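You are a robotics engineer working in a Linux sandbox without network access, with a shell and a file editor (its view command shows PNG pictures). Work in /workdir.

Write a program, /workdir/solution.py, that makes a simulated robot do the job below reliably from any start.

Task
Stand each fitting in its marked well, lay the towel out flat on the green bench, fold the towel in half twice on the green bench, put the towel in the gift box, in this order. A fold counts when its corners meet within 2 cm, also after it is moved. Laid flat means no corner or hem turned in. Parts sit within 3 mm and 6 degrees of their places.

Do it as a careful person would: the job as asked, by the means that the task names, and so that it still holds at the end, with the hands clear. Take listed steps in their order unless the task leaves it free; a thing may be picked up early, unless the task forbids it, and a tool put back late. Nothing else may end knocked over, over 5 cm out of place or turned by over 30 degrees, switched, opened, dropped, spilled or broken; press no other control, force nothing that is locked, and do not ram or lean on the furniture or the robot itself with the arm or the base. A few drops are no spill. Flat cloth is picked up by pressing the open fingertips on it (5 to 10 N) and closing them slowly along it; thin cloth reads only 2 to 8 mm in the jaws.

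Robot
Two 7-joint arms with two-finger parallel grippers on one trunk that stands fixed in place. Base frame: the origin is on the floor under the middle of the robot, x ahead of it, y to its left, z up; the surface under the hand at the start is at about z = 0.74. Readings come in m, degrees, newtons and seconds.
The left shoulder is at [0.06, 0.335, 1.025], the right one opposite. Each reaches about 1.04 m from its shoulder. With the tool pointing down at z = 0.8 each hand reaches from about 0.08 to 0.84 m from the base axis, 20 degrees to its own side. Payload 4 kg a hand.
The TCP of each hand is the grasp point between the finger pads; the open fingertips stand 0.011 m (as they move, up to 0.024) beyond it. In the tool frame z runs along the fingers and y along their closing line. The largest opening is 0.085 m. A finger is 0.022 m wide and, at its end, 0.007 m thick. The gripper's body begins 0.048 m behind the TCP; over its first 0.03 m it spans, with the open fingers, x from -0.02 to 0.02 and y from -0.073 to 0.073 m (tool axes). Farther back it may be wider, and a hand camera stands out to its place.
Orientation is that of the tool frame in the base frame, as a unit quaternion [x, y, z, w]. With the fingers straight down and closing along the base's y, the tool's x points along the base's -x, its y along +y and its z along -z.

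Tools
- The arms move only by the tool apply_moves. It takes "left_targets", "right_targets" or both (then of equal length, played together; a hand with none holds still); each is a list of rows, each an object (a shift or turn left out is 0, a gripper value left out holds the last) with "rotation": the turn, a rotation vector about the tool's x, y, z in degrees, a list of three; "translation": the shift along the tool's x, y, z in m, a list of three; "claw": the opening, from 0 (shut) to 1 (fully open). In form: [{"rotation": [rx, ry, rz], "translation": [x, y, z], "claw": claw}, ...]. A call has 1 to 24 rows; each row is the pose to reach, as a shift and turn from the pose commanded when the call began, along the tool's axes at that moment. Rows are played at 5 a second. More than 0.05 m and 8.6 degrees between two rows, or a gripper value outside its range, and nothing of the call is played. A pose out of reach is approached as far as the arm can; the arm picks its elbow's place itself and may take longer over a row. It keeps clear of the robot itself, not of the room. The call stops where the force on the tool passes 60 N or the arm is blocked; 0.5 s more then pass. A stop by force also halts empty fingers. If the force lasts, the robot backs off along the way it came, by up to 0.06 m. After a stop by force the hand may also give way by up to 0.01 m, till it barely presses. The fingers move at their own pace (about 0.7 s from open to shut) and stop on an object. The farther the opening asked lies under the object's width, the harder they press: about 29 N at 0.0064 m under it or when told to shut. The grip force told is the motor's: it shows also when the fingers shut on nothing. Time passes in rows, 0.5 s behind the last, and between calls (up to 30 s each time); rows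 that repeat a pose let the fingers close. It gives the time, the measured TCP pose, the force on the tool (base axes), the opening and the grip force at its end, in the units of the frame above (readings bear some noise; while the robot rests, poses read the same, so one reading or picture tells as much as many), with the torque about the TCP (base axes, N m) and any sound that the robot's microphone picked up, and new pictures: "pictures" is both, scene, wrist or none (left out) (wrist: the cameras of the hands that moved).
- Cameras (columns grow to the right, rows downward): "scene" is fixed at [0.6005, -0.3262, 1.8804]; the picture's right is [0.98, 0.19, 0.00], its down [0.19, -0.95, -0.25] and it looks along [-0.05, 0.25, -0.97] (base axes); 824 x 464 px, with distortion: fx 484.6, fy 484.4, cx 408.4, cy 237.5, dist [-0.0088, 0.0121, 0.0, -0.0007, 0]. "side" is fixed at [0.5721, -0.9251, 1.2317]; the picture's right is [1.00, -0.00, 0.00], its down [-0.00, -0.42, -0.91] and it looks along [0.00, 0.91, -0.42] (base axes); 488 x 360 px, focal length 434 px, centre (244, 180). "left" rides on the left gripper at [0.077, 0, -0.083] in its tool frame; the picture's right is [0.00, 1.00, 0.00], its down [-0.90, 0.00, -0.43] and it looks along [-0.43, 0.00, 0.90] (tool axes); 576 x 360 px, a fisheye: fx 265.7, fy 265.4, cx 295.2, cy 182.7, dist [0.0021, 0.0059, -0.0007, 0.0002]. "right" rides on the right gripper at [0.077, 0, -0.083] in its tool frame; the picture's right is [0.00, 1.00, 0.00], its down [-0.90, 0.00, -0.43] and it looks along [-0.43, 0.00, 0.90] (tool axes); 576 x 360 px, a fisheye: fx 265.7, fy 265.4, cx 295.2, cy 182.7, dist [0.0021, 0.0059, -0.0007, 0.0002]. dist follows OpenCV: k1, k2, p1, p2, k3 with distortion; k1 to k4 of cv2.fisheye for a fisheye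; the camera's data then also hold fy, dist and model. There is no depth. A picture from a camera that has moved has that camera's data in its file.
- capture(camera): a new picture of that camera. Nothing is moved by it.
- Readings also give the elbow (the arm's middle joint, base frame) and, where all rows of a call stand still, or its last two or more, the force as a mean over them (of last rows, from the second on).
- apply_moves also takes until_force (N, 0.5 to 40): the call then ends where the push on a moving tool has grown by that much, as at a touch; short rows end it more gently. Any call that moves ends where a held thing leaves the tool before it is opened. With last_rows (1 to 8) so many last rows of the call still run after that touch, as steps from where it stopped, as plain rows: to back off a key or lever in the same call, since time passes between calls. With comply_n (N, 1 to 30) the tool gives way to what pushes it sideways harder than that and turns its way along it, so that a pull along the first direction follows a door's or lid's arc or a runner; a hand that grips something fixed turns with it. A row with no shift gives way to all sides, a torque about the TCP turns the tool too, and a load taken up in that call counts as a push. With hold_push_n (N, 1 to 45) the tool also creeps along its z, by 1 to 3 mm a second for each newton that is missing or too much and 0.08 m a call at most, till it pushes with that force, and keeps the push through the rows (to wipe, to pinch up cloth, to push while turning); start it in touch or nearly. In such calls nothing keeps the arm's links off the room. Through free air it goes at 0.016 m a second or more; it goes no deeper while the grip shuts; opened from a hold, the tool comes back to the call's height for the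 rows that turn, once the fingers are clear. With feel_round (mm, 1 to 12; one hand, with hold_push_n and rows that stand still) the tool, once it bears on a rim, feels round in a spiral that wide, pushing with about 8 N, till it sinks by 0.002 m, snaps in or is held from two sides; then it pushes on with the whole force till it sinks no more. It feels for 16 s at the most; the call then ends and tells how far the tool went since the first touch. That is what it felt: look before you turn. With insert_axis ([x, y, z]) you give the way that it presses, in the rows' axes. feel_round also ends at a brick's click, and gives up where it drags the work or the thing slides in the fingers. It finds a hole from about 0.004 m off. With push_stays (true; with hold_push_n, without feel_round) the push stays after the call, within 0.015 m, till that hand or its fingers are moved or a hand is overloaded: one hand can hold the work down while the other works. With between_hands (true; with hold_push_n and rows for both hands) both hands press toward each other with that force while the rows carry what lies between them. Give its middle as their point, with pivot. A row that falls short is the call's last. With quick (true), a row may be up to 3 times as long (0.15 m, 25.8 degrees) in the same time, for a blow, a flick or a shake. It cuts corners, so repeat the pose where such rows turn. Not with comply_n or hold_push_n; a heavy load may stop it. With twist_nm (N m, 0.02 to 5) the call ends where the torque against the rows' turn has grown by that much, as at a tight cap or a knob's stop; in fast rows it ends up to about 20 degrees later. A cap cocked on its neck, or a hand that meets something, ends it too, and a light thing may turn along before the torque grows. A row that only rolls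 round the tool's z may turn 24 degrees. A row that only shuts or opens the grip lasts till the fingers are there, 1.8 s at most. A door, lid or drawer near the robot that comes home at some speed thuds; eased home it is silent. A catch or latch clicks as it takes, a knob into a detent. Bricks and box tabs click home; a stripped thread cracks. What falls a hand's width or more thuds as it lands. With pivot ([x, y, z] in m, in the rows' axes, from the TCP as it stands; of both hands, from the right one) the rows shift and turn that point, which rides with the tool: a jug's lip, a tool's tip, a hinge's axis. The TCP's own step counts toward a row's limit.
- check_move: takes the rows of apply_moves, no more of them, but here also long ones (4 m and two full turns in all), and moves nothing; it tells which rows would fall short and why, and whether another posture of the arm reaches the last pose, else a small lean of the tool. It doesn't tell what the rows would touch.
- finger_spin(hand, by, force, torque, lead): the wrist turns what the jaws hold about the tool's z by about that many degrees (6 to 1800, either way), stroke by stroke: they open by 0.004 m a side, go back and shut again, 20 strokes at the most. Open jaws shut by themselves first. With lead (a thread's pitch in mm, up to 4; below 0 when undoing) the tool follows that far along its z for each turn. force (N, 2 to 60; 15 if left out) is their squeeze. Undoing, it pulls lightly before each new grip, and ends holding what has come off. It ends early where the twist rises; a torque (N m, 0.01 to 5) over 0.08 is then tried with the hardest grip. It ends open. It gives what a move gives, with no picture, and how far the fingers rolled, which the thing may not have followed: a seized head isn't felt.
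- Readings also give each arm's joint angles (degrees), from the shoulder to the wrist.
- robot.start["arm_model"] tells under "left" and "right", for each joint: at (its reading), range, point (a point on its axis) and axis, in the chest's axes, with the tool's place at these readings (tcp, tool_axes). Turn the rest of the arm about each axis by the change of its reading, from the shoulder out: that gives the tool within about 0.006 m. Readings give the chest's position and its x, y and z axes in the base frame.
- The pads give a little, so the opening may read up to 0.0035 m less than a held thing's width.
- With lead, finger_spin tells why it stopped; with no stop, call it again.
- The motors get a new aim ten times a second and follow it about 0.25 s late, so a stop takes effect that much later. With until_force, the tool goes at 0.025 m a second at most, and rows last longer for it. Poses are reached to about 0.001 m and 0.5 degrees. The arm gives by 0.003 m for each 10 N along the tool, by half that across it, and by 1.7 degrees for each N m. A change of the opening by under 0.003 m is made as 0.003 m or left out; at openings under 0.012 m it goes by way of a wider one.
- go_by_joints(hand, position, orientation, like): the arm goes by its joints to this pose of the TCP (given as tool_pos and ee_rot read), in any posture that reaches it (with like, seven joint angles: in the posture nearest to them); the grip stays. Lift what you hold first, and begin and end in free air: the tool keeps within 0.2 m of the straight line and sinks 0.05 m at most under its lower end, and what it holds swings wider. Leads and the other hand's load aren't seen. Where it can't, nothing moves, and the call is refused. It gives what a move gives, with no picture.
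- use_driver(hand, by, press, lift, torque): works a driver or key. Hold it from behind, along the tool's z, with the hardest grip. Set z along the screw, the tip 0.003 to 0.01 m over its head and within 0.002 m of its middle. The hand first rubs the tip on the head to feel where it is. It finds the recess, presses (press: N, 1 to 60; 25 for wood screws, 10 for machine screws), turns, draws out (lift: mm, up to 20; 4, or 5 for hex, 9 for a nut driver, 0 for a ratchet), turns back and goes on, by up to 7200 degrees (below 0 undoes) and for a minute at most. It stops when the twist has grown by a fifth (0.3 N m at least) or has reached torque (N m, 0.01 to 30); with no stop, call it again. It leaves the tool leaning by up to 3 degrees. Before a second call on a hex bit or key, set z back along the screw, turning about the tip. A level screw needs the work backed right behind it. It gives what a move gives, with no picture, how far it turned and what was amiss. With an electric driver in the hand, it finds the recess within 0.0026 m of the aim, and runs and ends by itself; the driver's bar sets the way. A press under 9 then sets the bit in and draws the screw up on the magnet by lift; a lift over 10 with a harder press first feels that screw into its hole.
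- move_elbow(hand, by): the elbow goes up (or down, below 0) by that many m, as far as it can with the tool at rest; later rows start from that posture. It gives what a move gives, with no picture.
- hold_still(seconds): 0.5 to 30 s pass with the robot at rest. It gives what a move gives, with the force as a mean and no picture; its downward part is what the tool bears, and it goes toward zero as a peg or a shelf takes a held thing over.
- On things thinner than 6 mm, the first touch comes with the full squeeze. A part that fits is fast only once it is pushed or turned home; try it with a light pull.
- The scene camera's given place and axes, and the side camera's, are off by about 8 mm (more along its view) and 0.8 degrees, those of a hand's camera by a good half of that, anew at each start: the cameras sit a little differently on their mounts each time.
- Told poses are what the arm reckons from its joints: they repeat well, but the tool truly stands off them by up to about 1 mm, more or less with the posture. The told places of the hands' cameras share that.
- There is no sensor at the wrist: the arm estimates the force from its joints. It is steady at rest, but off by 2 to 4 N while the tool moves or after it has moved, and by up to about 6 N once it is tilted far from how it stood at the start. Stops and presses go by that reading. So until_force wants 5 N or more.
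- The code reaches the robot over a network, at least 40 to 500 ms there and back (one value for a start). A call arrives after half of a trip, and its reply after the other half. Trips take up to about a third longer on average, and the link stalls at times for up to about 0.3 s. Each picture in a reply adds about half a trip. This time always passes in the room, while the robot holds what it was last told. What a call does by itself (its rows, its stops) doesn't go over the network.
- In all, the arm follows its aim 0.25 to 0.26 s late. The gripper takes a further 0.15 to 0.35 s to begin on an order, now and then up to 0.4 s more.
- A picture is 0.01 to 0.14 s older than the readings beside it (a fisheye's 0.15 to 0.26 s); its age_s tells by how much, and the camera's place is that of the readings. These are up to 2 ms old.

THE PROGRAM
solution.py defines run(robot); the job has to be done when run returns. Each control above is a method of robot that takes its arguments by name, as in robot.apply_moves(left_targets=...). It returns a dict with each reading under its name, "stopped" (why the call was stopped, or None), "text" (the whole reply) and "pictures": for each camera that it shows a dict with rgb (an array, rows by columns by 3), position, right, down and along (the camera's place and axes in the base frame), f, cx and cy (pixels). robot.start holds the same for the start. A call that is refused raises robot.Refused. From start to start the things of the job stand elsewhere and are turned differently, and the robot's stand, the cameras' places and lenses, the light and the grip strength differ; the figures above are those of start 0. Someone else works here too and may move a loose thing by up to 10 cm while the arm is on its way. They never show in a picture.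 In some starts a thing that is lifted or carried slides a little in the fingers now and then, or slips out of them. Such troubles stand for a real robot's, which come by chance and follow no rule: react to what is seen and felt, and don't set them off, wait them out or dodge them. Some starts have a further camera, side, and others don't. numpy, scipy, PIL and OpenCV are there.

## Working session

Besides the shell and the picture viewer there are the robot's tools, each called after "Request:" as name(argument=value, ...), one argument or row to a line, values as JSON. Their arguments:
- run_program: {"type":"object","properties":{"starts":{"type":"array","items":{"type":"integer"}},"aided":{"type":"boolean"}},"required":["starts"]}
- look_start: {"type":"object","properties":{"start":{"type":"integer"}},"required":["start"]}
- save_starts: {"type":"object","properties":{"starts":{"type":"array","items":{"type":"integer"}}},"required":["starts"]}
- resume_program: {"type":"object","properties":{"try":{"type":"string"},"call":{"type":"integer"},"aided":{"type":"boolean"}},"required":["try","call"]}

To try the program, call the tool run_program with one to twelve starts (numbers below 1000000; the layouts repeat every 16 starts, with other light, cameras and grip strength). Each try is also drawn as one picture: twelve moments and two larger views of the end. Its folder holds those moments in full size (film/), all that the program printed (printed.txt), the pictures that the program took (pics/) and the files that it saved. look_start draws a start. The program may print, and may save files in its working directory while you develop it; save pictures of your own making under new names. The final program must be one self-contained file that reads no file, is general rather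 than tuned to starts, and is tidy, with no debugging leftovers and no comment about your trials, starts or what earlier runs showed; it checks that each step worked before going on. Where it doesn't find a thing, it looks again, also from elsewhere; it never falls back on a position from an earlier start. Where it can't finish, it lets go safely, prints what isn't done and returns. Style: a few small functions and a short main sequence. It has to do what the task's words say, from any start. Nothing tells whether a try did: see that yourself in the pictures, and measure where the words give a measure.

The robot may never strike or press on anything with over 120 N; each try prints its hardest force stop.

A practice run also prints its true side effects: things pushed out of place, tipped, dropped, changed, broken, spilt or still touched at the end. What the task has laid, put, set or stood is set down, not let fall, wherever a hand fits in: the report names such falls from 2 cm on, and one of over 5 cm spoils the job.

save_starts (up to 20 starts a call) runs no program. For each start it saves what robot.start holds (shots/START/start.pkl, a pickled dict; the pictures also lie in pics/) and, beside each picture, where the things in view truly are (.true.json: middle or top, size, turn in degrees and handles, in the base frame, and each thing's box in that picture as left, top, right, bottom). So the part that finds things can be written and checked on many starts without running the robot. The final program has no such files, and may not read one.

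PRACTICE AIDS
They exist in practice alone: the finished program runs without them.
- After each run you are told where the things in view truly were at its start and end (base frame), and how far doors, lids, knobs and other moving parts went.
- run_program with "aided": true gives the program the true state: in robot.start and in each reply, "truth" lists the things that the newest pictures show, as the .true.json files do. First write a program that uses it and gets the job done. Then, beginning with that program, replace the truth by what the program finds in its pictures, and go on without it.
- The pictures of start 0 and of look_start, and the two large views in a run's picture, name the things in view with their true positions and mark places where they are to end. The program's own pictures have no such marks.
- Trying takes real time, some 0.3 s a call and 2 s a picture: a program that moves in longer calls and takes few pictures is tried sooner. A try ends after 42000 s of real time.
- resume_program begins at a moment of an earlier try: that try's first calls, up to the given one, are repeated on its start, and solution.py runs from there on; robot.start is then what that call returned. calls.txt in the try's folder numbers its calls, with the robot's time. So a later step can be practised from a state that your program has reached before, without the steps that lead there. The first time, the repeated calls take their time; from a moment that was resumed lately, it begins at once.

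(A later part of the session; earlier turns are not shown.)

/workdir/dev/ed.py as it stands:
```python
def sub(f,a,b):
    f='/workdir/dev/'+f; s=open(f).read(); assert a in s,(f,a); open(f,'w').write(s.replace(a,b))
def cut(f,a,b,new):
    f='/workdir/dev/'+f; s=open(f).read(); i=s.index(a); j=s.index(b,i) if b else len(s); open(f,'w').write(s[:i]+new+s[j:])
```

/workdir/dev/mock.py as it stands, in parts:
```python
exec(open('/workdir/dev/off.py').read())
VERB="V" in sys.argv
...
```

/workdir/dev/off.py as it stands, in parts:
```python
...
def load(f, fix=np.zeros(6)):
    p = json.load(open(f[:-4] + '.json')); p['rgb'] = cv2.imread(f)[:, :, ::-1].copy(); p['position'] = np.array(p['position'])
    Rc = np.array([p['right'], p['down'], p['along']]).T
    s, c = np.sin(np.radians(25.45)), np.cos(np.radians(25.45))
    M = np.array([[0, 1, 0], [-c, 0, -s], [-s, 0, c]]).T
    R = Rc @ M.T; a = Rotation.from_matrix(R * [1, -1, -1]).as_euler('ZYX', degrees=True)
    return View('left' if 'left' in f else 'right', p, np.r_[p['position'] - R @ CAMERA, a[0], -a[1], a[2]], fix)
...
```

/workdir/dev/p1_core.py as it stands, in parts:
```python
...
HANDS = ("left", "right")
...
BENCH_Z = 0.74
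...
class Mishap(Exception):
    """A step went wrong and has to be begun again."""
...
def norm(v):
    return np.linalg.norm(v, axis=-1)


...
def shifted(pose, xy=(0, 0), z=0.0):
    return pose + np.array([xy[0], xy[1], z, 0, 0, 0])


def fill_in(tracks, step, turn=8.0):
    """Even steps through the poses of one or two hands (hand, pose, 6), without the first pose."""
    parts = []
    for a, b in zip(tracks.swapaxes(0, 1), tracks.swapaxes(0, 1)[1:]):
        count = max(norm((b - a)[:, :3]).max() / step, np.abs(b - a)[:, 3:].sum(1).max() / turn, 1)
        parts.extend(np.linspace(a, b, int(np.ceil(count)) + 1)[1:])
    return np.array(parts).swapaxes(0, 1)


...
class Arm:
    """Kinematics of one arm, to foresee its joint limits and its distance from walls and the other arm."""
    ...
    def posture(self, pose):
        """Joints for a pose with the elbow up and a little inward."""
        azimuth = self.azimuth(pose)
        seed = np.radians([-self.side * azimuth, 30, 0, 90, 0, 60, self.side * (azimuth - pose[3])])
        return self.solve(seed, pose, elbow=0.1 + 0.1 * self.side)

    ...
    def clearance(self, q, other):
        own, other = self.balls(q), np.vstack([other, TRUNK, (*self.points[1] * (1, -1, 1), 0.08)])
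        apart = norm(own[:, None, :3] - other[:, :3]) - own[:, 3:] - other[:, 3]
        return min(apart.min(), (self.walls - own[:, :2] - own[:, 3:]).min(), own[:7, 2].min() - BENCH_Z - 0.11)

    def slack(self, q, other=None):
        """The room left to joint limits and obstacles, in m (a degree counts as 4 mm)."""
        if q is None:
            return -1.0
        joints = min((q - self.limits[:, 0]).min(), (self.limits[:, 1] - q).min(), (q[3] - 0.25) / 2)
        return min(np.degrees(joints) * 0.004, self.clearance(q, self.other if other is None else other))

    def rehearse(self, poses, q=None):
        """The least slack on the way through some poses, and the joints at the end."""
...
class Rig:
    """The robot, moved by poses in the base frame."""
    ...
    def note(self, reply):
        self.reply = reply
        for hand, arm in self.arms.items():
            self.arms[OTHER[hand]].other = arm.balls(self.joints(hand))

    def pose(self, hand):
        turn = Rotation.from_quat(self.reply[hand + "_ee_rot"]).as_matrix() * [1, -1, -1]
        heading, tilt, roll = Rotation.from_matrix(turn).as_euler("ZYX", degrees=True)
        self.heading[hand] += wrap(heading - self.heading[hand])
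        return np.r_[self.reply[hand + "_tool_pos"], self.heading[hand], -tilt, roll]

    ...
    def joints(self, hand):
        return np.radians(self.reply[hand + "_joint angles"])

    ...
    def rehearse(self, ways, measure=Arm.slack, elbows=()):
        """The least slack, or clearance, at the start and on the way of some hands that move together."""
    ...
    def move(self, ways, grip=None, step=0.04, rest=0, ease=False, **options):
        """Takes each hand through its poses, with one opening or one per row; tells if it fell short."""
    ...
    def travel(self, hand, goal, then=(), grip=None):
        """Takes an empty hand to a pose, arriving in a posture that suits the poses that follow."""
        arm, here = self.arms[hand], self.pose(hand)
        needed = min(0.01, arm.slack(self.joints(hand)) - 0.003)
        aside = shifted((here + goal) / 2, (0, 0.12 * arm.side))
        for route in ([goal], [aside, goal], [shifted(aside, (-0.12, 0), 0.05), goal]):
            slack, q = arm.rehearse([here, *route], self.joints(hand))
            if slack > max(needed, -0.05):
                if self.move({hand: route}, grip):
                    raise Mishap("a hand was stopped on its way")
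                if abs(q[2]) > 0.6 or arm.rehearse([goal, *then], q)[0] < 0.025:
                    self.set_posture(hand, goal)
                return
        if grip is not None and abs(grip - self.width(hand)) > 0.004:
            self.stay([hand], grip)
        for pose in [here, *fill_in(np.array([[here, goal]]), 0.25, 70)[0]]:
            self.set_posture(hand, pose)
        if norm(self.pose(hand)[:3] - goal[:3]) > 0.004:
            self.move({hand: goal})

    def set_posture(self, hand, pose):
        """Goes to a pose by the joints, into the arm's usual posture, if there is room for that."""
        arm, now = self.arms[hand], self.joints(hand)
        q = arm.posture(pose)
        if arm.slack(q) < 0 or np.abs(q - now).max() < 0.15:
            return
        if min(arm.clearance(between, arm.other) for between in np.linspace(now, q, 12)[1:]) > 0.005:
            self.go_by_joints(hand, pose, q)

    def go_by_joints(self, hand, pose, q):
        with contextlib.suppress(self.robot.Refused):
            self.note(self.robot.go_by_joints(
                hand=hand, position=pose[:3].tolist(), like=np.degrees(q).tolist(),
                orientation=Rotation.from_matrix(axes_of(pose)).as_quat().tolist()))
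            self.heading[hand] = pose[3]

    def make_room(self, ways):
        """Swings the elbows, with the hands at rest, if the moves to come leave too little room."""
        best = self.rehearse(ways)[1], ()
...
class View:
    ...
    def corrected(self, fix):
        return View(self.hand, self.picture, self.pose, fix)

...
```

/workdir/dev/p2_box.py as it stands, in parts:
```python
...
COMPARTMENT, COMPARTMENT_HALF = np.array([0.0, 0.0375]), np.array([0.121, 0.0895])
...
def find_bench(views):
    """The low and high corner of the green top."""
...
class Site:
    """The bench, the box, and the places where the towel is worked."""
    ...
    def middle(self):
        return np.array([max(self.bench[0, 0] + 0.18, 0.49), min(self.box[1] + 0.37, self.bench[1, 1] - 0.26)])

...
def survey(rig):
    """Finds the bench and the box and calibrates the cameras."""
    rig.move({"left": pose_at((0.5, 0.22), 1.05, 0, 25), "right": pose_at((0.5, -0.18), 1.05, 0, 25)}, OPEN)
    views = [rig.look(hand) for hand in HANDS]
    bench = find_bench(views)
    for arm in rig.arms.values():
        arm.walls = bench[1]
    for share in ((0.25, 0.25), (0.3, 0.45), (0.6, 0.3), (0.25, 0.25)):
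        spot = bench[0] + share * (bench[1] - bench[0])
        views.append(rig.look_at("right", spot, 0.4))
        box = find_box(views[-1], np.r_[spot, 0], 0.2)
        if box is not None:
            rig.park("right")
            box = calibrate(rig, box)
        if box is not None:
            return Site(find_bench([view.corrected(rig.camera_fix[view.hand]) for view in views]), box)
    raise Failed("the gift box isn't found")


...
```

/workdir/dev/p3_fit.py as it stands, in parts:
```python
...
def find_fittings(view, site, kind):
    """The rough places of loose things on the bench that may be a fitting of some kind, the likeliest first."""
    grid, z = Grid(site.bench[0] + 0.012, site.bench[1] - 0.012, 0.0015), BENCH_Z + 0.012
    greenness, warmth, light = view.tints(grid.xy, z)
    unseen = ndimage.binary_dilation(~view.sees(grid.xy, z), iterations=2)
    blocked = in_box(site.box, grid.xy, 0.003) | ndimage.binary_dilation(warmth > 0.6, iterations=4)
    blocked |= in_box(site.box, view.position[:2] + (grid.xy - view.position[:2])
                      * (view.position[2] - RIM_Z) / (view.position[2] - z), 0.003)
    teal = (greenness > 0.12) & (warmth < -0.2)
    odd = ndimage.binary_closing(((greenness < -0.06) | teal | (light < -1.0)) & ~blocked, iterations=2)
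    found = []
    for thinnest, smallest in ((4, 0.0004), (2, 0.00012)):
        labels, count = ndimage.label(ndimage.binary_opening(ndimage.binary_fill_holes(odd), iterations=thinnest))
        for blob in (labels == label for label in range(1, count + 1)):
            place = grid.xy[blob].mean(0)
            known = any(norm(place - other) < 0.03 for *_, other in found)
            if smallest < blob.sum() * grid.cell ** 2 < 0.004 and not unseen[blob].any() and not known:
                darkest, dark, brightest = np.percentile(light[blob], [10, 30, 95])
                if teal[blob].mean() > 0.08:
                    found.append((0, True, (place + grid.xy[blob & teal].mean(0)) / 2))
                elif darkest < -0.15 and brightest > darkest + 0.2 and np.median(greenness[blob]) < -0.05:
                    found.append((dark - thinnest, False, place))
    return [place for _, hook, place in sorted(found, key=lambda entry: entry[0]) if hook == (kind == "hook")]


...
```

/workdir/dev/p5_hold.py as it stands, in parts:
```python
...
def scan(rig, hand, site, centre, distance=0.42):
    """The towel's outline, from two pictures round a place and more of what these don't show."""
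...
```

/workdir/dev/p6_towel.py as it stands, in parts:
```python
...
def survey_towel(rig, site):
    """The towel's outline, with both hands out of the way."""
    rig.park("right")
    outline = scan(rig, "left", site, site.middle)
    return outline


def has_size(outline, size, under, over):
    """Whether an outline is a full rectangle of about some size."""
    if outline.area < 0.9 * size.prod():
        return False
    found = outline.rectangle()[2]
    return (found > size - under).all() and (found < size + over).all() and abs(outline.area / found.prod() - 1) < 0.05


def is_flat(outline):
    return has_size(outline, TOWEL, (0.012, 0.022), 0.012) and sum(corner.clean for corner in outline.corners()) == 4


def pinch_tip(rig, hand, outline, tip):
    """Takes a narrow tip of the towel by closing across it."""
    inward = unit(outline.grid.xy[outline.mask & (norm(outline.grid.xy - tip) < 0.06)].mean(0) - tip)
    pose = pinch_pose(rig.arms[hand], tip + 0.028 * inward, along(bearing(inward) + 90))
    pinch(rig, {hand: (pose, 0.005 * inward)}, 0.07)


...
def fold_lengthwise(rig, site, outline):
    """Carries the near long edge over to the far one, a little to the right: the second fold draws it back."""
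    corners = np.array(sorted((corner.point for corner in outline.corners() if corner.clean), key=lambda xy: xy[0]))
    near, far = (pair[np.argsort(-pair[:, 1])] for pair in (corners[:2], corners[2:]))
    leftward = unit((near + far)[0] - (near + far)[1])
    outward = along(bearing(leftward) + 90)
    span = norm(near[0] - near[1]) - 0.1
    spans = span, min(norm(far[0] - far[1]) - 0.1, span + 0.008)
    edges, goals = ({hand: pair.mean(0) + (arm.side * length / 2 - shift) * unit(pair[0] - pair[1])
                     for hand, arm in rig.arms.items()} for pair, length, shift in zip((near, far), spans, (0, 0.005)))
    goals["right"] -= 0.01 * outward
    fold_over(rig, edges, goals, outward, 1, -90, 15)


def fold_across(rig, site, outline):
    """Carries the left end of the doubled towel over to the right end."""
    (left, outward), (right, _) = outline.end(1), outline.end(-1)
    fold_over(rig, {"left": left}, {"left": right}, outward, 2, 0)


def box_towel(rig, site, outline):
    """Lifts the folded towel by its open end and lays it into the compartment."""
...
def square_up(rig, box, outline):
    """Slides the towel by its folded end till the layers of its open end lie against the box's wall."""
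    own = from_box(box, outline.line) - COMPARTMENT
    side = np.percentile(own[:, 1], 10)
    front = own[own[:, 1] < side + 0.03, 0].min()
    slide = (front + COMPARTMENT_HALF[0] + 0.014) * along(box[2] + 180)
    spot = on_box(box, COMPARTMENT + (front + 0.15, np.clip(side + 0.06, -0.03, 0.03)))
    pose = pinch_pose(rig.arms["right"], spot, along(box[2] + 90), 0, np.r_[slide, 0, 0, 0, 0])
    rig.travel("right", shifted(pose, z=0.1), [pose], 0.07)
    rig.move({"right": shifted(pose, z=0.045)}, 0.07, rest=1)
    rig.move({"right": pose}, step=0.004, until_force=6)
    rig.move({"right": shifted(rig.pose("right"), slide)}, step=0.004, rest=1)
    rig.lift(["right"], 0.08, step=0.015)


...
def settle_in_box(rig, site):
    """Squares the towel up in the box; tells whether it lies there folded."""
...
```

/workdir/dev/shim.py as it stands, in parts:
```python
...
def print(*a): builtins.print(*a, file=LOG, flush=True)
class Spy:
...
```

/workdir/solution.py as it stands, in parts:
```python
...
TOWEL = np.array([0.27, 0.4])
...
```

View /tmp/o.png

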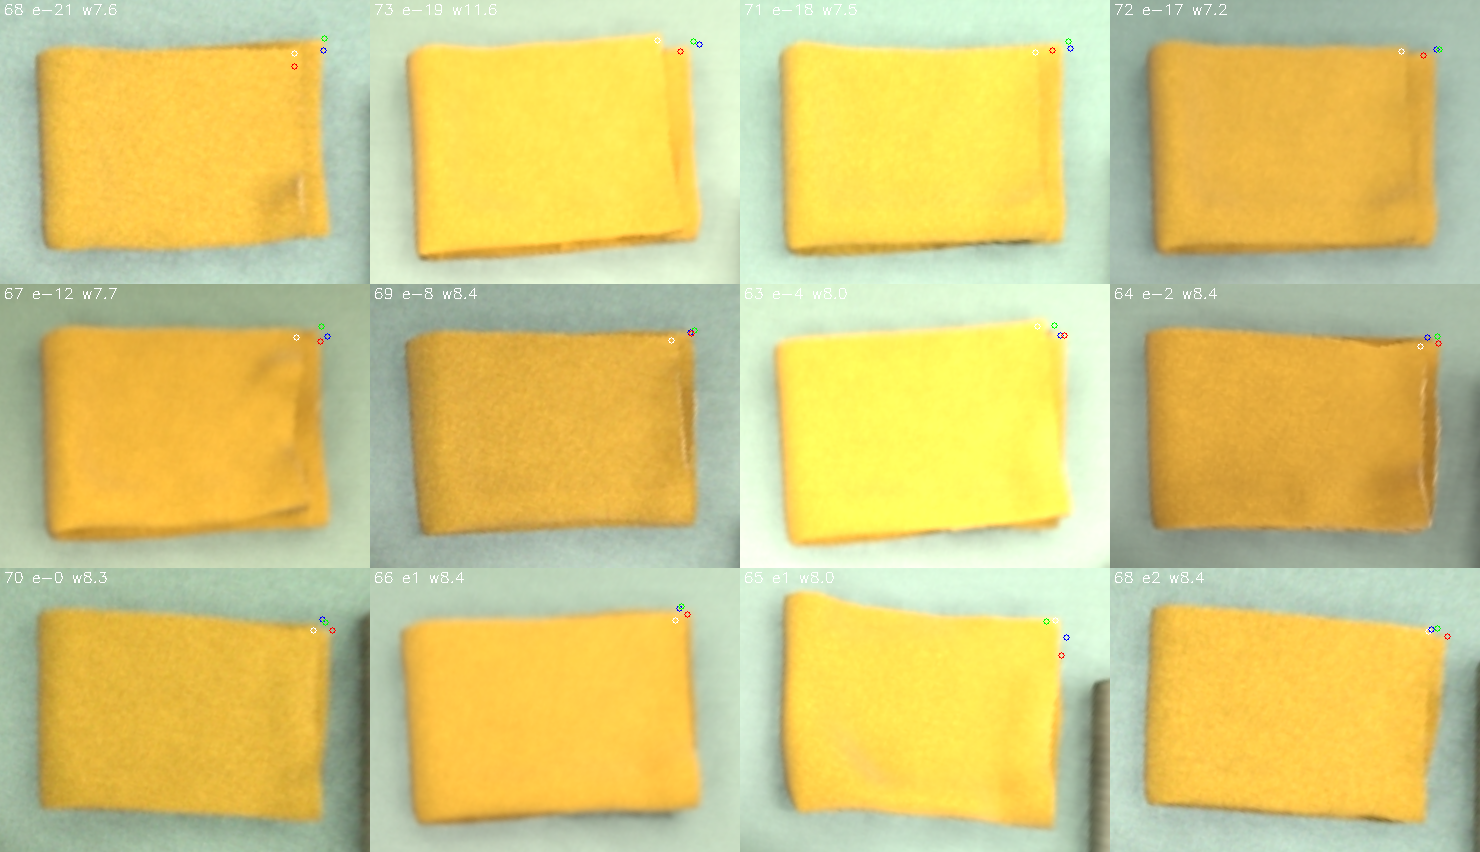

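```bash
cd /workdir; mkdir -p dev/old022; cp dev/p[0-9]_*.py dev/old022/; cat > /tmp/ed1.py <<'E'
import sys; sys.path.insert(0,'/workdir/dev')
from ed import *
cut('p1_core.py','    def set_posture(self','    def go_by_joints','''    def set_posture(self, hand, pose):
        """Goes to a pose by the joints, into the arm's usual posture, if there is room; wide swings are made aloft."""
        arm, here, station = self.arms[hand], self.pose(hand), pose
        q = arm.posture(pose)
        if arm.slack(q) < 0 or np.abs(q - self.joints(hand)).max() < 0.15:
            return
        if np.abs(q - self.joints(hand)).max() > 0.5:
            station, q = aloft(pose), arm.posture(aloft(pose))
            if arm.slack(q) < 0 or self.rehearse({hand: aloft(here)}, Arm.clearance)[1] < 0:
                return
            if aloft(here)[2] > here[2] + 0.01 and self.move({hand: aloft(here)}):
                raise Mishap("a hand was stopped on its way")
        if min(arm.clearance(between, arm.other) for between in np.linspace(self.joints(hand), q, 12)[1:]) > 0.005:
            self.go_by_joints(hand, station, q)
        if station[2] > pose[2]:
            self.move({hand: pose})

''')
sub('p1_core.py','''def fill_in(tracks''','''def aloft(pose):
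    return shifted(pose, z=max(BENCH_Z + 0.2 - pose[2], 0))


def fill_in(tracks''')
sub('p1_core.py','''        for pose in [here, *fill_in(np.array([[here, goal]]), 0.25, 70)[0]]:
            self.set_posture(hand, pose)
        if norm(self.pose(hand)[:3] - goal[:3]) > 0.004:
            self.move({hand: goal})
''','''        for pose in [aloft(here), *fill_in(np.array([[aloft(here), aloft(goal)]]), 0.25, 70)[0]]:
            self.set_posture(hand, pose)
        if norm(self.pose(hand)[:3] - goal[:3]) > 0.004 and self.move({hand: goal}):
            raise Mishap("a hand was stopped on its way")
''')
sub('p3_fit.py','''    found = []
    for thinnest, smallest in ((4, 0.0004), (2, 0.00012)):
        labels, count = ndimage.label(ndimage.binary_opening(ndimage.binary_fill_holes(odd), iterations=thinnest))
''','''    odd |= ndimage.binary_fill_holes(odd & ~unseen)
    found = []
    for thinnest, smallest in ((4, 0.0004), (2, 0.00012)):
        labels, count = ndimage.label(ndimage.binary_opening(odd, iterations=thinnest))
''')
sub('p2_box.py','self.box[1] + 0.37,','self.box[1] + 0.385,')
sub('p6_towel.py','''    outline = scan(rig, "left", site, site.middle)
    return outline
''','''    return scan(rig, "left", site, site.middle)
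''')
E
python3 /tmp/ed1.py; sed -n '/^ *2[789][0-9] /,/^STATE fold1/p' runs/022_start64/log.txt | cut -c1-200 | grep -n -B8 -A8 "was stopped" | head -60; cat /tmp/t9.py; sed -n 1,200p dev/mock.py
```

```text
10-277 553s(6) travel<look_at L 0.3130 0.4084 0.9817 h16 t25 r-0 w84.7 F1,-1,1  
11-278 555s(4) go_by_joints<set_posture L 0.3123 0.4085 0.9818 h16 t25 r-0 w84.7 F1,-0,1  
12-279 556s(4) look<look_at L 0.3123 0.4085 0.9819 h16 t25 r-0 w84.7 F1,-0,1  PIC
13-OUTLINE area 0.987 c [0.4589 0.2341] ang -1 size [0.2741 0.3858] [([0.318, 0.043], 88, 1), ([0.582, 0.034], 93, 1), ([0.593, 0.428], 90, 1), ([0.322, 0.431], 90, 1)]
14-280 0s(4) _scene<survey_towel  PIC
15-281 0s(3) _scene<fold_and_box  PIC
16-STATE flat 281
17-282 562s(15) travel<pinch L 0.3333 0.3936 0.8794 h-89 t9 r5 w40.0 F2,0,-0 !16 (left hand): the arm was blocked (upper arm on something  
18:MISHAP a hand was stopped on its way
19-283 0s(2) snap<fold_and_box  PIC
20-284 0s(2) snap<fold_and_box  PIC
21-285 564s(5) recover<fold_and_box L 0.3332 0.3936 0.8794 h-89 t9 r5 w85.3 F2,0,-0  
22-286 565s(3) lift<recover L 0.3336 0.3937 0.9226 h-89 t9 r5 w85.3 F1,0,-1  
23-287 568s(10) travel<park L 0.3399 0.3601 1.1028 h0 t0 r-0 w85.3 F2,1,-1  
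24-288 571s(7) go_by_joints<set_posture L 0.3403 0.3600 1.1029 h0 t0 r-0 w85.3 F1,0,1  
25-289 572s(5) recover<fold_and_box R 0.4175 -0.3590 1.0732 h0 t10 r-0 w84.7 F-0,-0,0  
26-290 573s(3) lift<recover R 0.4175 -0.3590 1.0733 h0 t10 r-0 w84.7 F-0,-1,0  
__name__='x'
exec(open('/tmp/t8.py').read())
CUT=1e9; SLOP=.03; OP1=.04; SHIFT=.008
Fake.middle=property(lambda s:s.grid.xy[s.mask].mean(0)); Fake.hem=lambda s,*a:1; Fake.hidden=property(lambda s:np.zeros(len(s.line),bool))
follow_box=lambda rig,site,n:(rig.park('left'),rig.look_at('right',site.box[:2],.36))
for cx,cy in [BENCHES[int(k)] for k in sys.argv[1]]:
    m,rig,site=mockrig(cx,cy); builtins.print(cx,cy); B=m.bench
    if 'h' in sys.argv[2]:
      for Ls in ([.15,.3,.36,.43],[.25,.43],[.43]):
        st={'k':0,'up':'left'}
        def hanging_tips(v,u):
            up='left' if rig.tip('left')[2]>rig.tip('right')[2] else 'right'
            if up!=st['up']: st['k']+=1; st['up']=up
            return [(v.position,rig.tip(up)+(.01,-.02,-Ls[st['k']]-.02))]
        NEXT=lambda:Fake(rect(site.middle+(.05,0),.15,.15,20),B)
        stage('heap%s'%Ls,lambda:spread_heap(rig,site,survey_towel(rig,site),0,False))
    if 'e' in sys.argv[2]:
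      for sg in (1,-1):
        g=site.middle+(.13,-.01); NEXT=lambda:Fake([g+(0,-.23*sg),g+(0,.23*sg),g+(-.21,.085*sg)][::sg],B)
        stage('W',lambda:(lambda o:spread_by_edge(rig,site,o,open_edge(o,[])))(survey_towel(rig,site)))
      for ang in (-15,15):
        NEXT=lambda:Fake(rect(site.middle,.27,.4,ang),B)
        stage('edge',lambda:(lambda o:spread_by_edge(rig,site,o,open_edge(o,[.5+ang*.01])))(survey_towel(rig,site)))
    if 'f' in sys.argv[2]:
      for dx in (-.025,0,.015,.035):
        NEXT=lambda:Fake(rect(site.middle+(dx,0),.27,.4,dx*200),B)
        stage('fold1',lambda:fold_lengthwise(rig,site,survey_towel(rig,site)))
        NEXT=lambda:Fake(rect(site.middle+(dx+.067,0),.135,.4,3),B)
        stage('fold2',lambda:fold_across(rig,site,survey_towel(rig,site)))
        NEXT=lambda:Fake(rect(site.middle+(dx+.067,-.1),.135,.2,5),B)
        stage('box',lambda:(lambda o:(box_towel(rig,site,o),square_up(rig,site.box,Fake(rect(site.box[:2]+(0,.04),.2,.135,0),B)),rig.park('right')))(survey_towel(rig,site)))
      NEXT=lambda:Fake(rect(site.box[:2]+(0,.04),.2,.135,5),B)
      stage('fetch',lambda:(survey_towel(rig,site),fetch_towel(rig,site)))
    if 'u' in sys.argv[2]:
      rig.park('left')
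      for p,w in ((np.array((cx+.2,cy-.05)),20),(np.array((cx+.2,cy-.3)),180),(np.array((cx+.05,cy-.38)),-100),(np.array((cx+.05,cy)),130)):
        stage('upright',lambda:set_upright(rig,'right','plug',p,w))
        for i in (0,3):
            h,ps=plan_carry(rig,site,'plug',p,wells_of(site.box)[i]); builtins.print('     ',h,'%.3f'%rig.arms[h].rehearse(ps)[0],ps[-1][3:5].round(),len(ps))
exec(open('/workdir/dev/off.py').read())
VERB="V" in sys.argv
class Mock:
    class Refused(Exception): pass
    def __init__(s,cx,cy,st=0):
        s.start=pickle.load(open(f'/workdir/shots/{st}/start.pkl','rb')); s.arms={h:Arm(s.start,h) for h in HANDS}
        s.q={h:np.radians(s.start[h+'_joint angles']) for h in HANDS}; s.w={h:OPEN for h in HANDS}; s.t=0; s.worst=(9,''); s.n=0
        s.bench=np.array([[cx-.3,cy-.465],[cx+.3,cy+.465]]); s.box=np.array([cx-.14,cy-.215,0])
        for a in s.arms.values(): a.walls=s.bench[1]
    def reply(s):
        r={'stopped':None,'pictures':{}}
        for h in HANDS:
            p,R,_,_=s.arms[h].forward(s.q[h]); r[h+'_tool_pos']=p; r[h+'_ee_rot']=Rotation.from_matrix(R).as_quat(); r[h+'_width']=max(s.w[h],.008); r[h+'_joint angles']=np.degrees(s.q[h])
        return r
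    def who(s):
        fr=sys._getframe(2); w=[]
        while fr: w.append(fr.f_code.co_name); fr=fr.f_back
        return '<'.join([x for x in w if x not in('move','stay','carry','<module>')][:2])
    def apply_moves(s,**kw):
        hs=[h for h in HANDS if h+'_targets' in kw]; o={h:s.arms[h].forward(s.q[h])[:2] for h in hs}; least=9; jump=0
        for i in range(len(kw[hs[0]+'_targets'])):
            for h in hs:
                r=kw[h+'_targets'][i]; p=o[h][0]+o[h][1]@r['translation']; R=o[h][1]@Rotation.from_rotvec(r['rotation'],degrees=True).as_matrix()
                if 'until_force' in kw: p[2]=max(p[2],.765)
                a=Rotation.from_matrix(R*[1,-1,-1]).as_euler('ZYX',degrees=True)*[1,-1,1]
                q=s.arms[h].solve(s.q[h],np.r_[p,a]); assert q is not None
                jump=max(jump,np.abs(q-s.q[h]).max()); s.q[h]=q; s.w[h]=r.get('claw',s.w[h]/OPEN)*OPEN
            least=min(least,*[s.arms[h].slack(s.q[h],s.arms[OTHER[h]].balls(s.q[OTHER[h]])) for h in hs]); s.t+=.2
        s.t+=.6; s.worst=min(s.worst,(least,s.who()))
        if VERB or least<0.01 or jump>.6: builtins.print('   ',s.who(),'%.3f jump%.0f'%(least,np.degrees(jump)),*[(h[0],np.degrees(s.q[h]).round().astype(int).tolist()) for h in hs])
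        return s.reply()
    def move_elbow(s,hand,by):
        a=s.arms[hand]; p,R,_,_=a.forward(s.q[hand]); pose=np.r_[p,Rotation.from_matrix(R*[1,-1,-1]).as_euler('ZYX',degrees=True)*[1,-1,1]]
        for e in np.linspace(s.q[hand][2],0,6):
            q=a.solve(s.q[hand],pose,e)
            if q is not None: s.q[hand]=q
        s.t+=2; return s.reply()
    def go_by_joints(s,hand,like,**kw):
        d=np.abs(np.radians(like)-s.q[hand]).max(); s.q[hand]=np.radians(like); s.t+=2+2*d
        if VERB: builtins.print('    JOINTS',hand,np.round(like))
        return s.reply()
import builtins
def snap(rig): pass
def mockrig(cx,cy):
    m=Mock(cx,cy); rig=Rig(m); rig.note(m.reply())
    for a in rig.arms.values(): a.walls=m.bench[1]
    rig.move({"left": pose_at((0.5, 0.22), 1.05, 0, 25), "right": pose_at((0.5, -0.18), 1.05, 0, 25)}, OPEN)
    for h in HANDS: rig.park(h)
    class V: pass
    def look(h):
        v=V(); p=rig.pose(h); v.position=p[:3]+axes_of(p)@CAMERA; return v
    rig.look=look
    return m,rig,Site(m.bench,m.box)
BENCHES=[(.485,.02),(.485,.12),(.56,.07),(.635,.02),(.635,.12)]
```

```bash
cd /workdir; cat > /tmp/h4.py <<'E'
exec(open('/workdir/dev/off.py').read())
L=dict(pickle.load(open('/workdir/runs/022_start64/log.pkl','rb')))
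S=pickle.load(open('/workdir/runs/022_start64/flat.pkl','rb'))
A=Arm.__new__(Arm); A.__dict__.update(S['arms']['left'])
for n in (279,282,285,286,287)+tuple(range(297,306)):
    if n in L:
        r=L[n]; print(n,r['stopped'],np.round(r['left_joint angles']),r['left_elbow'],r['left_tool_pos'], A.slack(np.radians(r['left_joint angles'])))
print(np.degrees(A.limits), A.points)
import re
for d in sorted(glob.glob('/workdir/runs/02[012]_*')):
    for l in open(d+'/log.txt'):
        if 'blocked' in l: print(d[-11:],l[:150].strip())
E
python3 /tmp/h4.py; sed -n '/^290 /,/^312 /p' runs/022_start64/log.txt | cut -c1-160
```

```text
279 None [ -2. -20.  11. 140.   9.  35.  -9.] [-0.081, 0.332, 1.4209] [0.3123, 0.4085, 0.9819] 0.020400000000000057
282 stopped in row 16 (left hand): the arm was blocked (upper arm on something outside); the commanded pose is now the measured one [100. -22. 114. 134.  18.  36.  90.] [0.1001, 0.4769, 1.4169] [0.3333, 0.3936, 0.8794] 0.018985036686477774
285 None [100. -22. 114. 134.  18.  36.  90.] [0.1001, 0.4769, 1.4169] [0.3332, 0.3936, 0.8794] 0.018985036686477774
286 None [ 87. -16. 101. 129.  10.  45.  97.] [0.0669, 0.444, 1.43] [0.3336, 0.3937, 0.9226] 0.05187265144371739
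287 None [ 41.  -8.  41. 101.   5.  84.  -0.] [0.0259, 0.3678, 1.4419] [0.3399, 0.3601, 1.1028] 0.12060196192762652
299 None [101. -23. 114. 134.  19.  36.  90.] [0.1049, 0.4861, 1.413] [0.3307, 0.3872, 0.875] 0.010031702289398092
300 None [-14.  13.  12. 133. -22.  38. 134.] [0.1491, 0.3578, 1.4351] [0.3311, 0.3852, 0.8728] 0.04880000000000002
301 None [-22.  26.   2. 138. -36.  20. 149.] [0.228, 0.405, 1.4031] [0.3304, 0.3847, 0.7976] 0.028400000000000068
302 stopped in row 9 (left hand): the force on the tool changed by as much as was asked; the commanded pose now lies on the row's line, as far along as the tool got [-28.  33.  -6. 139. -40.  12. 154.] [0.256, 0.4419, 1.3801] [0.3316, 0.3848, 0.7658] 0.02440000000000001
303 None [-28.  33.  -6. 139. -40.  12. 154.] [0.256, 0.4419, 1.3801] [0.3317, 0.385, 0.7659] 0.02440000000000001
304 None [-28.  33.  -6. 139. -40.  12. 154.] [0.256, 0.443, 1.3802] [0.3317, 0.3849, 0.7659] 0.02440000000000001
305 stopped in row 9 (right hand): the force on the tool changed by as much as was asked; the commanded pose now lies on the row's line, as far along as the tool got [-28.  33.  -6. 139. -40.  12. 154.] [0.2561, 0.4421, 1.3797] [0.3317, 0.3849, 0.7661] 0.02440000000000001
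[[-175.  175.]
 [-126.  126.]
 [-175.  175.]
 [   2.  145.]
 [-175.  175.]
 [-117.  117.]
 [-175.  175.]] [[0.06   0.3301 0.8964]
 [0.0581 0.3351 1.0248]
 [0.1491 0.3759 1.2102]
 [0.2398 0.4052 1.3978]
 [0.4031 0.2947 1.33  ]
 [0.4873 0.2411 1.2944]
 [0.4872 0.2409 1.127 ]]
022_start64 282 562s(15) travel<pinch L 0.3333 0.3936 0.8794 h-89 t9 r5 w40.0 F2,0,-0 !16 (left hand): the arm was blocked (upper arm on something
290 573s(3) lift<recover R 0.4175 -0.3590 1.0733 h0 t10 r-0 w84.7 F-0,-1,0  
291 575s(5) travel<look_at L 0.4327 0.2403 1.0518 h-14 t25 r0 w85.3 F-1,0,1  
292 576s(4) look<look_at L 0.4326 0.2405 1.0515 h-14 t25 r0 w85.3 F-0,0,1  PIC
293 578s(4) travel<look_at L 0.3081 0.2463 1.0519 h-20 t25 r0 w85.3 F2,1,-0  
294 579s(4) look<look_at L 0.3086 0.2463 1.0519 h-20 t25 r0 w85.3 F2,1,-0  PIC
295 581s(6) travel<look_at L 0.3115 0.4077 0.9814 h16 t25 r-0 w85.3 F0,-1,1  
296 582s(4) look<look_at L 0.3117 0.4076 0.9817 h16 t25 r0 w85.3 F0,-1,1  PIC
OUTLINE area 0.987 c [0.4589 0.2341] ang -1 size [0.2743 0.3858] [([0.318, 0.043], 87, 1), ([0.582, 0.034], 92, 1), ([0.593, 0.427], 90, 1), ([0.321, 0.431], 89
297 0s(3) _scene<survey_towel  PIC
298 0s(2) _scene<fold_and_box  PIC
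STATE flat 298
299 587s(10) travel<pinch L 0.3307 0.3872 0.8750 h-91 t9 r4 w40.0 F1,-1,1  
300 593s(15) go_by_joints<set_posture L 0.3311 0.3852 0.8728 h-91 t10 r4 w40.0 F2,1,2  
301 594s(3) pinch<scoop L 0.3304 0.3847 0.7976 h-91 t10 r4 w40.0 F3,-0,-0  
302 597s(10) pinch<scoop L 0.3316 0.3848 0.7658 h-91 t10 r4 w40.0 F1,-0,2 !9 (left hand): the force on the tool changed by as much as w 
303 601s(23) travel<pinch R 0.3290 0.0928 0.8729 h-91 t0 r4 w40.3 F-1,-1,1  
304 602s(15) pinch<scoop R 0.3287 0.0916 0.7979 h-91 t-0 r4 w40.3 F-0,-1,0  
305 605s(28) pinch<scoop R 0.3289 0.0931 0.7643 h-91 t0 r4 w40.3 F-0,-0,2 !9 (right hand): the force on the tool changed by as much as  
306 608s(46) pinch<scoop L 0.3483 0.3845 0.7667 h-91 t10 r5 w6.7 F-2,-0,6 R 0.3462 0.0940 0.7669 h-91 t-0 r4 w6.1 F-2,2,6  
      T [[.335 .415 .759] [.589 .43 .743] [.584 .034 .743] [.322 .054 .743]] 0.94 0.763
307 609s(15) pinch<scoop L 0.3515 0.3840 0.7728 h-91 t10 r0 w6.7 F0,-2,-1 R 0.3480 0.0925 0.7705 h-91 t0 r0 w6.1 F-2,2,0  
      T [[.341 .409 .772] [.589 .43 .743] [.585 .034 .743] [.323 .051 .743]] 0.93 0.772
308 614s(50) carry<fold_over L 0.5456 0.3764 0.7826 h-91 t10 r15 w4.3 F-0,-2,1 R 0.5493 0.0798 0.7805 h-91 t0 r15 w6.1 F-2,2,-0  
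      T [[.532 .405 .769] [.589 .43 .743] [.593 .033 .743] [.529 .038 .755]] 0.51 0.774
309 616s(15) fold_over<fold_lengthwise L 0.5453 0.3767 0.7827 h-91 t10 r15 w40.3 F1,1,0 R 0.5491 0.0786 0.7810 h-91 t0 r15 w40.0 F-1,2,1  
      T [[.558 .415 .784] [.589 .429 .743] [.593 .033 .743] [.57 .034 .784]] 0.51 0.784
310 619s(15) fold_over<fold_lengthwise L 0.6053 0.3759 0.8528 h-91 t10 r15 w40.3 F1,-0,-2 R 0.6090 0.0774 0.8517 h-91 t0 r15 w40.0 F-2,1,0  
      T [[.598 .419 .749] [.589 .43 .743] [.593 .034 .743] [.592 .027 .761]] 0.52 0.764
311 623s(8) travel<park R 0.4141 -0.3595 1.0717 h-0 t10 r0 w85.3 F-1,1,-0  
312 626s(9) travel<look_at L 0.4336 0.2411 1.0524 h-14 t25 r-0 w84.7 F1,0,-0  
```

```bash
cd /workdir; cat > /tmp/h5.py <<'E'
exec(open('/workdir/dev/off.py').read())
for d in sorted(glob.glob('/workdir/runs/02[12]_*')):
    if not os.path.exists(d+'/fit.pkl'): continue
    S=pickle.load(open(d+'/fit.pkl','rb')); L=pickle.load(open(d+'/log.pkl','rb'))
    box=S['box']; true=np.array([round((box[0]+.14-.485)/.05)*.05+.485+.3, round((box[1]+.215-.02)/.05)*.05+.02+.465])
    e=max((r['left_elbow'][1],n) for n,r in L)
    print(d[-11:],'walls',S['arms']['left']['walls'],'bench',S['bench'][1],'true',true,'elbow gap %.3f at %d'%(true[1]-e[0],e[1]))
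E
python3 /tmp/h5.py; ls runs/022_start64; cat runs/022_start64/printed.txt | head; grep -n "28[0-4]" runs/022_start64/calls.txt | head
```

```text
021_start52 walls [0.898 0.496] bench [0.894 0.492] true [0.885 0.485] elbow gap 0.081 at 13
021_start53 walls [0.794 0.488] bench [0.794 0.492] true [0.785 0.485] elbow gap 0.105 at 339
021_start54 walls [0.942 0.484] bench [0.942 0.492] true [0.935 0.485] elbow gap 0.081 at 13
021_start55 walls [0.95  0.596] bench [0.942 0.596] true [0.935 0.585] elbow gap 0.156 at 169
021_start56 walls [0.798 0.496] bench [0.794 0.496] true [0.785 0.485] elbow gap 0.073 at 13
021_start57 walls [0.89 0.54] bench [0.89 0.54] true [0.885 0.535] elbow gap 0.071 at 268
021_start58 walls [0.902 0.596] bench [0.894 0.596] true [0.885 0.585] elbow gap 0.062 at 188
021_start59 walls [0.85  0.544] bench [0.846 0.544] true [0.835 0.535] elbow gap 0.113 at 310
021_start60 walls [0.85 0.5 ] bench [0.842 0.496] true [0.835 0.485] elbow gap 0.076 at 13
021_start61 walls [0.902 0.548] bench [0.894 0.544] true [0.885 0.535] elbow gap 0.082 at 129
021_start62 walls [0.946 0.484] bench [0.942 0.496] true [0.935 0.485] elbow gap 0.083 at 13
022_start63 walls [0.846 0.548] bench [0.842 0.544] true [0.835 0.535] elbow gap 0.098 at 286
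022_start64 walls [0.89  0.556] bench [0.89  0.544] true [0.885 0.535] elbow gap 0.049 at 299
022_start65 walls [0.846 0.5  ] bench [0.838 0.492] true [0.835 0.485] elbow gap 0.083 at 14
022_start66 walls [0.802 0.5  ] bench [0.798 0.492] true [0.785 0.485] elbow gap 0.076 at 13
022_start67 walls [0.794 0.54 ] bench [0.794 0.544] true [0.785 0.535] elbow gap 0.105 at 151
022_start68 walls [0.898 0.492] bench [0.894 0.496] true [0.885 0.485] elbow gap 0.085 at 13
022_start69 walls [0.786 0.484] bench [0.79  0.492] true [0.785 0.485] elbow gap 0.079 at 14
022_start70 walls [0.942 0.496] bench [0.942 0.488] true [0.935 0.485] elbow gap 0.088 at 13
022_start71 walls [0.954 0.612] bench [0.942 0.596] true [0.935 0.585] elbow gap 0.158 at 202
022_start72 walls [0.786 0.492] bench [0.794 0.496] true [0.785 0.485] elbow gap 0.081 at 13
022_start73 walls [0.89  0.544] bench [0.894 0.544] true [0.885 0.535] elbow gap 0.120 at 282
calls.txt
film
film.png
fit.pkl
flat.pkl
fold1.pkl
fold2.pkl
log.pkl
log.txt
pics
printed.txt
solution.py
v
151:151 281.1 s apply_moves
280:280 556.2 s capture
281:281 556.5 s capture
282:282 561.6 s apply_moves
283:283 561.7 s capture
284:284 562.0 s capture
```

```bash
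cd /workdir; cat > /tmp/ed2.py <<'E'
import sys; sys.path.insert(0,'/workdir/dev')
from ed import *
sub('p2_box.py','''    for arm in rig.arms.values():
        arm.walls = bench[1]
''','''    rig.keep_within(bench[1] - 0.02)
''')
sub('p2_box.py','''            return Site(find_bench([view.corrected(rig.camera_fix[view.hand]) for view in views]), box)
''','''            bench = find_bench([view.corrected(rig.camera_fix[view.hand]) for view in views])
            rig.keep_within(bench[1] - 0.009)
            return Site(bench, box)
''')
sub('p1_core.py','''    def pose(self, hand):
''','''    def keep_within(self, walls):
        for arm in self.arms.values():
            arm.walls = walls

    def pose(self, hand):
''')
cut('p6_towel.py','def is_flat','def pinch_tip','''def is_flat(outline):
    """Whether the outline has the towel's size, four square corners and sides of full length."""
    if not has_size(outline, TOWEL, (0.012, 0.022), 0.012):
        return False
    corners = np.array([corner.point for corner in outline.corners() if corner.clean])
    least = np.repeat(TOWEL - (0.014, 0.022), 2)
    return len(corners) == 4 and (np.sort(norm(corners - np.roll(corners, 1, 0))) > least).all()


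''')
sub('p6_towel.py','spans = span, min(norm(far[0] - far[1]) - 0.1, span + 0.008)','spans = span, min(norm(far[0] - far[1]) - 0.1, span + 0.008) - 0.006')
sub('p6_towel.py','''    goals["right"] -= 0.01 * outward
''','''    for hand, beyond in zip(HANDS, (0.004, 0.011)):
        goals[hand] -= beyond * outward
''')
sub('p6_towel.py','{"left": left}, {"left": right}, outward','{"left": left}, {"left": right - 0.009 * outward}, outward')
sub('p6_towel.py','COMPARTMENT_HALF[0] + 0.014)','COMPARTMENT_HALF[0] + 0.021)')
E
python3 /tmp/ed2.py
cat > dev/e14.py <<'E'
CUT = 1e9
def attach(robot):
    import glob
    spy = Spy(robot); r = robot.hold_still(seconds=0.5); best = None
    for f in glob.glob('/workdir/runs/02[2-9]*/f*.pkl'):
        s = pickle.load(open(f, 'rb'))
        d = abs(s['reply']['clock'] - r['clock']) / 100 + sum(np.abs(np.array(s['reply'][h + '_joint angles']) - r[h + '_joint angles']).sum() for h in HANDS)
        if best is None or d < best[0]: best = d, f, s
    d, f, s = best; print('RESUME', f, d)
    rig = Rig.__new__(Rig); rig.robot = spy; rig.arms = {}
    for h in HANDS: rig.arms[h] = Arm.__new__(Arm); rig.arms[h].__dict__.update(s['arms'][h])
    rig.heading, rig.camera_fix = s['heading'], s['fix']; spy.n = s['call'] + 1; rig.note(r)
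    for l in open(os.path.dirname(f) + '/log.txt'):
        if l.startswith('      T'): last = l
        if l.startswith('STATE'):
            print(last.rstrip()); print(l.rstrip()) if int(l.split()[2]) < s['call'] else None
            if int(l.split()[2]) == s['call']: break
    return spy, rig, Site(s['bench'], s['box']), os.path.basename(f)[:-4]
def run(robot):
    spy, rig, site, name = attach(robot)
    o = survey_towel(rig, site)
    if name == 'flat':
        fold_lengthwise(rig, site, o); o = survey_towel(rig, site)
    fold_across(rig, site, o); o = survey_towel(rig, site)
    if BOXING:
        box_towel(rig, site, o); print('RESULT', settle_in_box(rig, site))
    else: print('STATE fold2 0')
    pickle.dump(spy.log, open('log.pkl', 'wb'))
E
cat > dev/mk14.sh <<'E'
#!/bin/bash
# over square boxing
cd /workdir; (cat dev/p[0-9]_*.py dev/shim.py dev/e14.py; echo "BOXING=$3") | sed "s/right - 0.009 \* outward/right - $1 * outward/; s/COMPARTMENT_HALF\[0\] + 0.021/COMPARTMENT_HALF[0] + $2/" > solution.py; python3 -m py_compile solution.py; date
E
bash dev/mk14.sh 0.009 0.021 1; grep -n "^STATE" runs/022_start7[23]/log.txt runs/022_start6[68]/log.txt; for k in 0 1 2 3 4; do python3 /tmp/t9.py $k hef; done 2>&1 | cut -c1-200
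```

```text
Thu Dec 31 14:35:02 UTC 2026
runs/022_start72/log.txt:101:STATE fit 91
runs/022_start72/log.txt:261:STATE flat 185
runs/022_start72/log.txt:289:STATE fold1 203
runs/022_start72/log.txt:312:STATE fold2 218
runs/022_start73/log.txt:114:STATE fit 100
runs/022_start73/log.txt:390:STATE flat 250
runs/022_start73/log.txt:419:STATE fold1 269
runs/022_start73/log.txt:443:STATE fold2 285
runs/022_start66/log.txt:109:STATE fit 97
runs/022_start66/log.txt:342:STATE flat 225
runs/022_start66/log.txt:368:STATE fold1 243
runs/022_start66/log.txt:392:STATE fold2 258
runs/022_start68/log.txt:106:STATE fit 95
runs/022_start68/log.txt:390:STATE flat 251
runs/022_start68/log.txt:416:STATE fold1 269
runs/022_start68/log.txt:440:STATE fold2 284
runs/022_start68/log.txt:792:STATE flat 488
runs/022_start68/log.txt:818:STATE fold1 507
runs/022_start68/log.txt:842:STATE fold2 522
0.485 0.02
   heap[0.15, 0.3, 0.36, 0.43] t 118 0.051 hand_over<spread_heap
   heap[0.25, 0.43] t 106 0.021 hand_over<spread_heap
   heap[0.43] t 57 0.052 lift<release
   W t 54 0.049 lift<unpinch
    lay<lay_between 0.006 jump8 ('l', [-6, 32, -9, 64, 5, 66, -107]) ('r', [21, 30, -12, 84, 7, 20, -27])
   W t 51 0.006 lay<lay_between
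   edge t 52 0.035 travel<look_at
   edge t 60 0.040 pinch<pinch_corner
   fold1 t 33 0.024 pinch<scoop
   fold2 t 34 0.017 pinch<scoop
   box t 47 0.027 travel<look_at
   fold1 t 30 0.032 pinch<scoop
   fold2 t 31 0.017 pinch<scoop
   box t 53 0.029 travel<look_at
   fold1 t 29 0.037 pinch<scoop
   fold2 t 31 0.017 pinch<scoop
   box t 45 0.028 travel<look_at
  MISHAP fold1 the towel is out of reach ['fold_lengthwise', 'fold_over', 'scoop', 'pinch_pose']
   fold1 t 11 0.048 travel<park
   fold2 t 24 0.017 pinch<scoop
   box t 51 0.028 travel<look_at
   fetch t 33 0.034 travel<pinch
0.485 0.12
   heap[0.15, 0.3, 0.36, 0.43] t 106 0.052 find_lowest<take_lowest
   heap[0.25, 0.43] t 82 0.033 find_lowest<take_lowest
   heap[0.43] t 66 0.057 spread_heap<<lambda>
   W t 55 0.038 travel<pinch
    lay<lay_between 0.007 jump7 ('l', [-16, 34, -11, 60, 6, 69, -97]) ('r', [24, 36, -18, 81, 14, 12, -34])
   W t 53 0.007 lay<lay_between
   edge t 53 0.037 travel<look_at
   edge t 53 0.034 pinch<pinch_corner
   fold1 t 35 0.042 pinch<scoop
   fold2 t 36 0.017 pinch<scoop
   box t 52 0.051 travel<look_at
   fold1 t 36 0.047 pinch<scoop
   fold2 t 35 0.017 pinch<scoop
   box t 45 0.041 pinch<scoop
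    travel<pinch -0.000 jump10 ('l', [107, -31, 111, 128, 42, 44, 63])
  MISHAP fold1 a move would leave an arm no room ['fold_lengthwise', 'fold_over', 'scoop', 'pinch', 'move']
    recover<stage -0.000 jump0 ('l', [107, -31, 111, 128, 42, 44, 63])
    lift<recover 0.008 jump5 ('l', [99, -26, 101, 123, 33, 52, 71])
   fold1 t 16 -0.000 recover<stage
   fold2 t 26 0.017 pinch<scoop
   box t 49 0.029 pinch<scoop
  MISHAP fold1 the towel is out of reach ['fold_lengthwise', 'fold_over', 'scoop', 'pinch_pose']
   fold1 t 8 0.062 lift<recover
   fold2 t 26 0.017 pinch<scoop
   box t 49 0.050 box_towel<<lambda>
   fetch t 36 0.049 lift<release
0.56 0.07
   heap[0.15, 0.3, 0.36, 0.43] t 104 0.033 find_lowest<take_lowest
   heap[0.25, 0.43] t 98 0.045 hand_over<spread_heap
   heap[0.43] t 57 0.033 travel<look_at
   W t 52 0.047 unpinch<spread_by_edge
    lay<lay_between 0.009 jump7 ('l', [-10, 41, -10, 45, 7, 85, -103]) ('r', [28, 44, -12, 47, 9, 60, -34])
   W t 47 0.009 lay<lay_between
   edge t 53 0.036 travel<look_at
   edge t 61 0.041 lift<unpinch
   fold1 t 42 0.030 pinch<scoop
   fold2 t 35 0.017 pinch<scoop
   box t 51 0.027 travel<look_at
   fold1 t 33 0.036 pinch<scoop
   fold2 t 35 0.017 pinch<scoop
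   box t 48 0.029 travel<look_at
   fold1 t 33 0.040 pinch<scoop
   fold2 t 39 0.017 pinch<scoop
   box t 48 0.030 travel<look_at
   fold1 t 33 0.045 pinch<scoop
   fold2 t 33 0.017 pinch<scoop
   box t 51 0.029 travel<look_at
   fetch t 33 0.060 travel<look_at
0.635 0.02
   heap[0.15, 0.3, 0.36, 0.43] t 118 0.049 travel<take_lowest
   heap[0.25, 0.43] t 98 0.029 hand_over<spread_heap
   heap[0.43] t 56 0.052 lay<lay_between
   W t 51 0.049 lift<unpinch
    lay<lay_between 0.009 jump7 ('l', [-4, 46, -8, 36, 6, 89, -107]) ('r', [24, 43, -11, 49, 8, 59, -30])
   W t 54 0.009 lay<lay_between
   edge t 61 0.035 travel<look_at
   edge t 50 0.040 pinch<pinch_corner
   fold1 t 33 0.042 pinch<scoop
   fold2 t 35 0.017 pinch<scoop
   box t 43 0.052 travel<park
   fold1 t 30 0.048 pinch<scoop
   fold2 t 35 0.017 pinch<scoop
   box t 47 0.052 travel<park
   fold1 t 29 0.053 pinch<scoop
   fold2 t 34 0.017 pinch<scoop
   box t 44 0.052 travel<park
   fold1 t 29 0.053 fold_over<fold_lengthwise
   fold2 t 35 0.017 pinch<scoop
   box t 47 0.051 travel<park
   fetch t 32 0.052 travel<park
0.635 0.12
   heap[0.15, 0.3, 0.36, 0.43] t 122 0.053 take_lowest<spread_heap
   heap[0.25, 0.43] t 91 0.055 find_lowest<take_lowest
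   heap[0.43] t 66 0.063 hang<spread_heap
   W t 53 0.035 travel<pinch
    lay<lay_between 0.009 jump7 ('l', [-14, 49, -18, 31, 14, 91, -100]) ('r', [29, 45, -11, 51, 7, 46, -32])
   W t 48 0.009 lay<lay_between
   edge t 57 0.037 travel<look_at
   edge t 57 0.043 unpinch<spread_by_edge
   fold1 t 37 0.059 pinch<scoop
   fold2 t 36 0.017 pinch<scoop
   box t 48 0.043 pinch<scoop
   fold1 t 38 0.022 travel<pinch
   fold2 t 35 0.017 pinch<scoop
   box t 45 0.066 pinch<scoop
   fold1 t 38 0.028 travel<pinch
   fold2 t 35 0.017 pinch<scoop
   box t 49 0.058 pinch<scoop
   fold1 t 37 0.051 fold_over<fold_lengthwise
   fold2 t 35 0.017 pinch<scoop
   box t 45 0.045 pinch<scoop
   fetch t 32 0.060 lift<release
```

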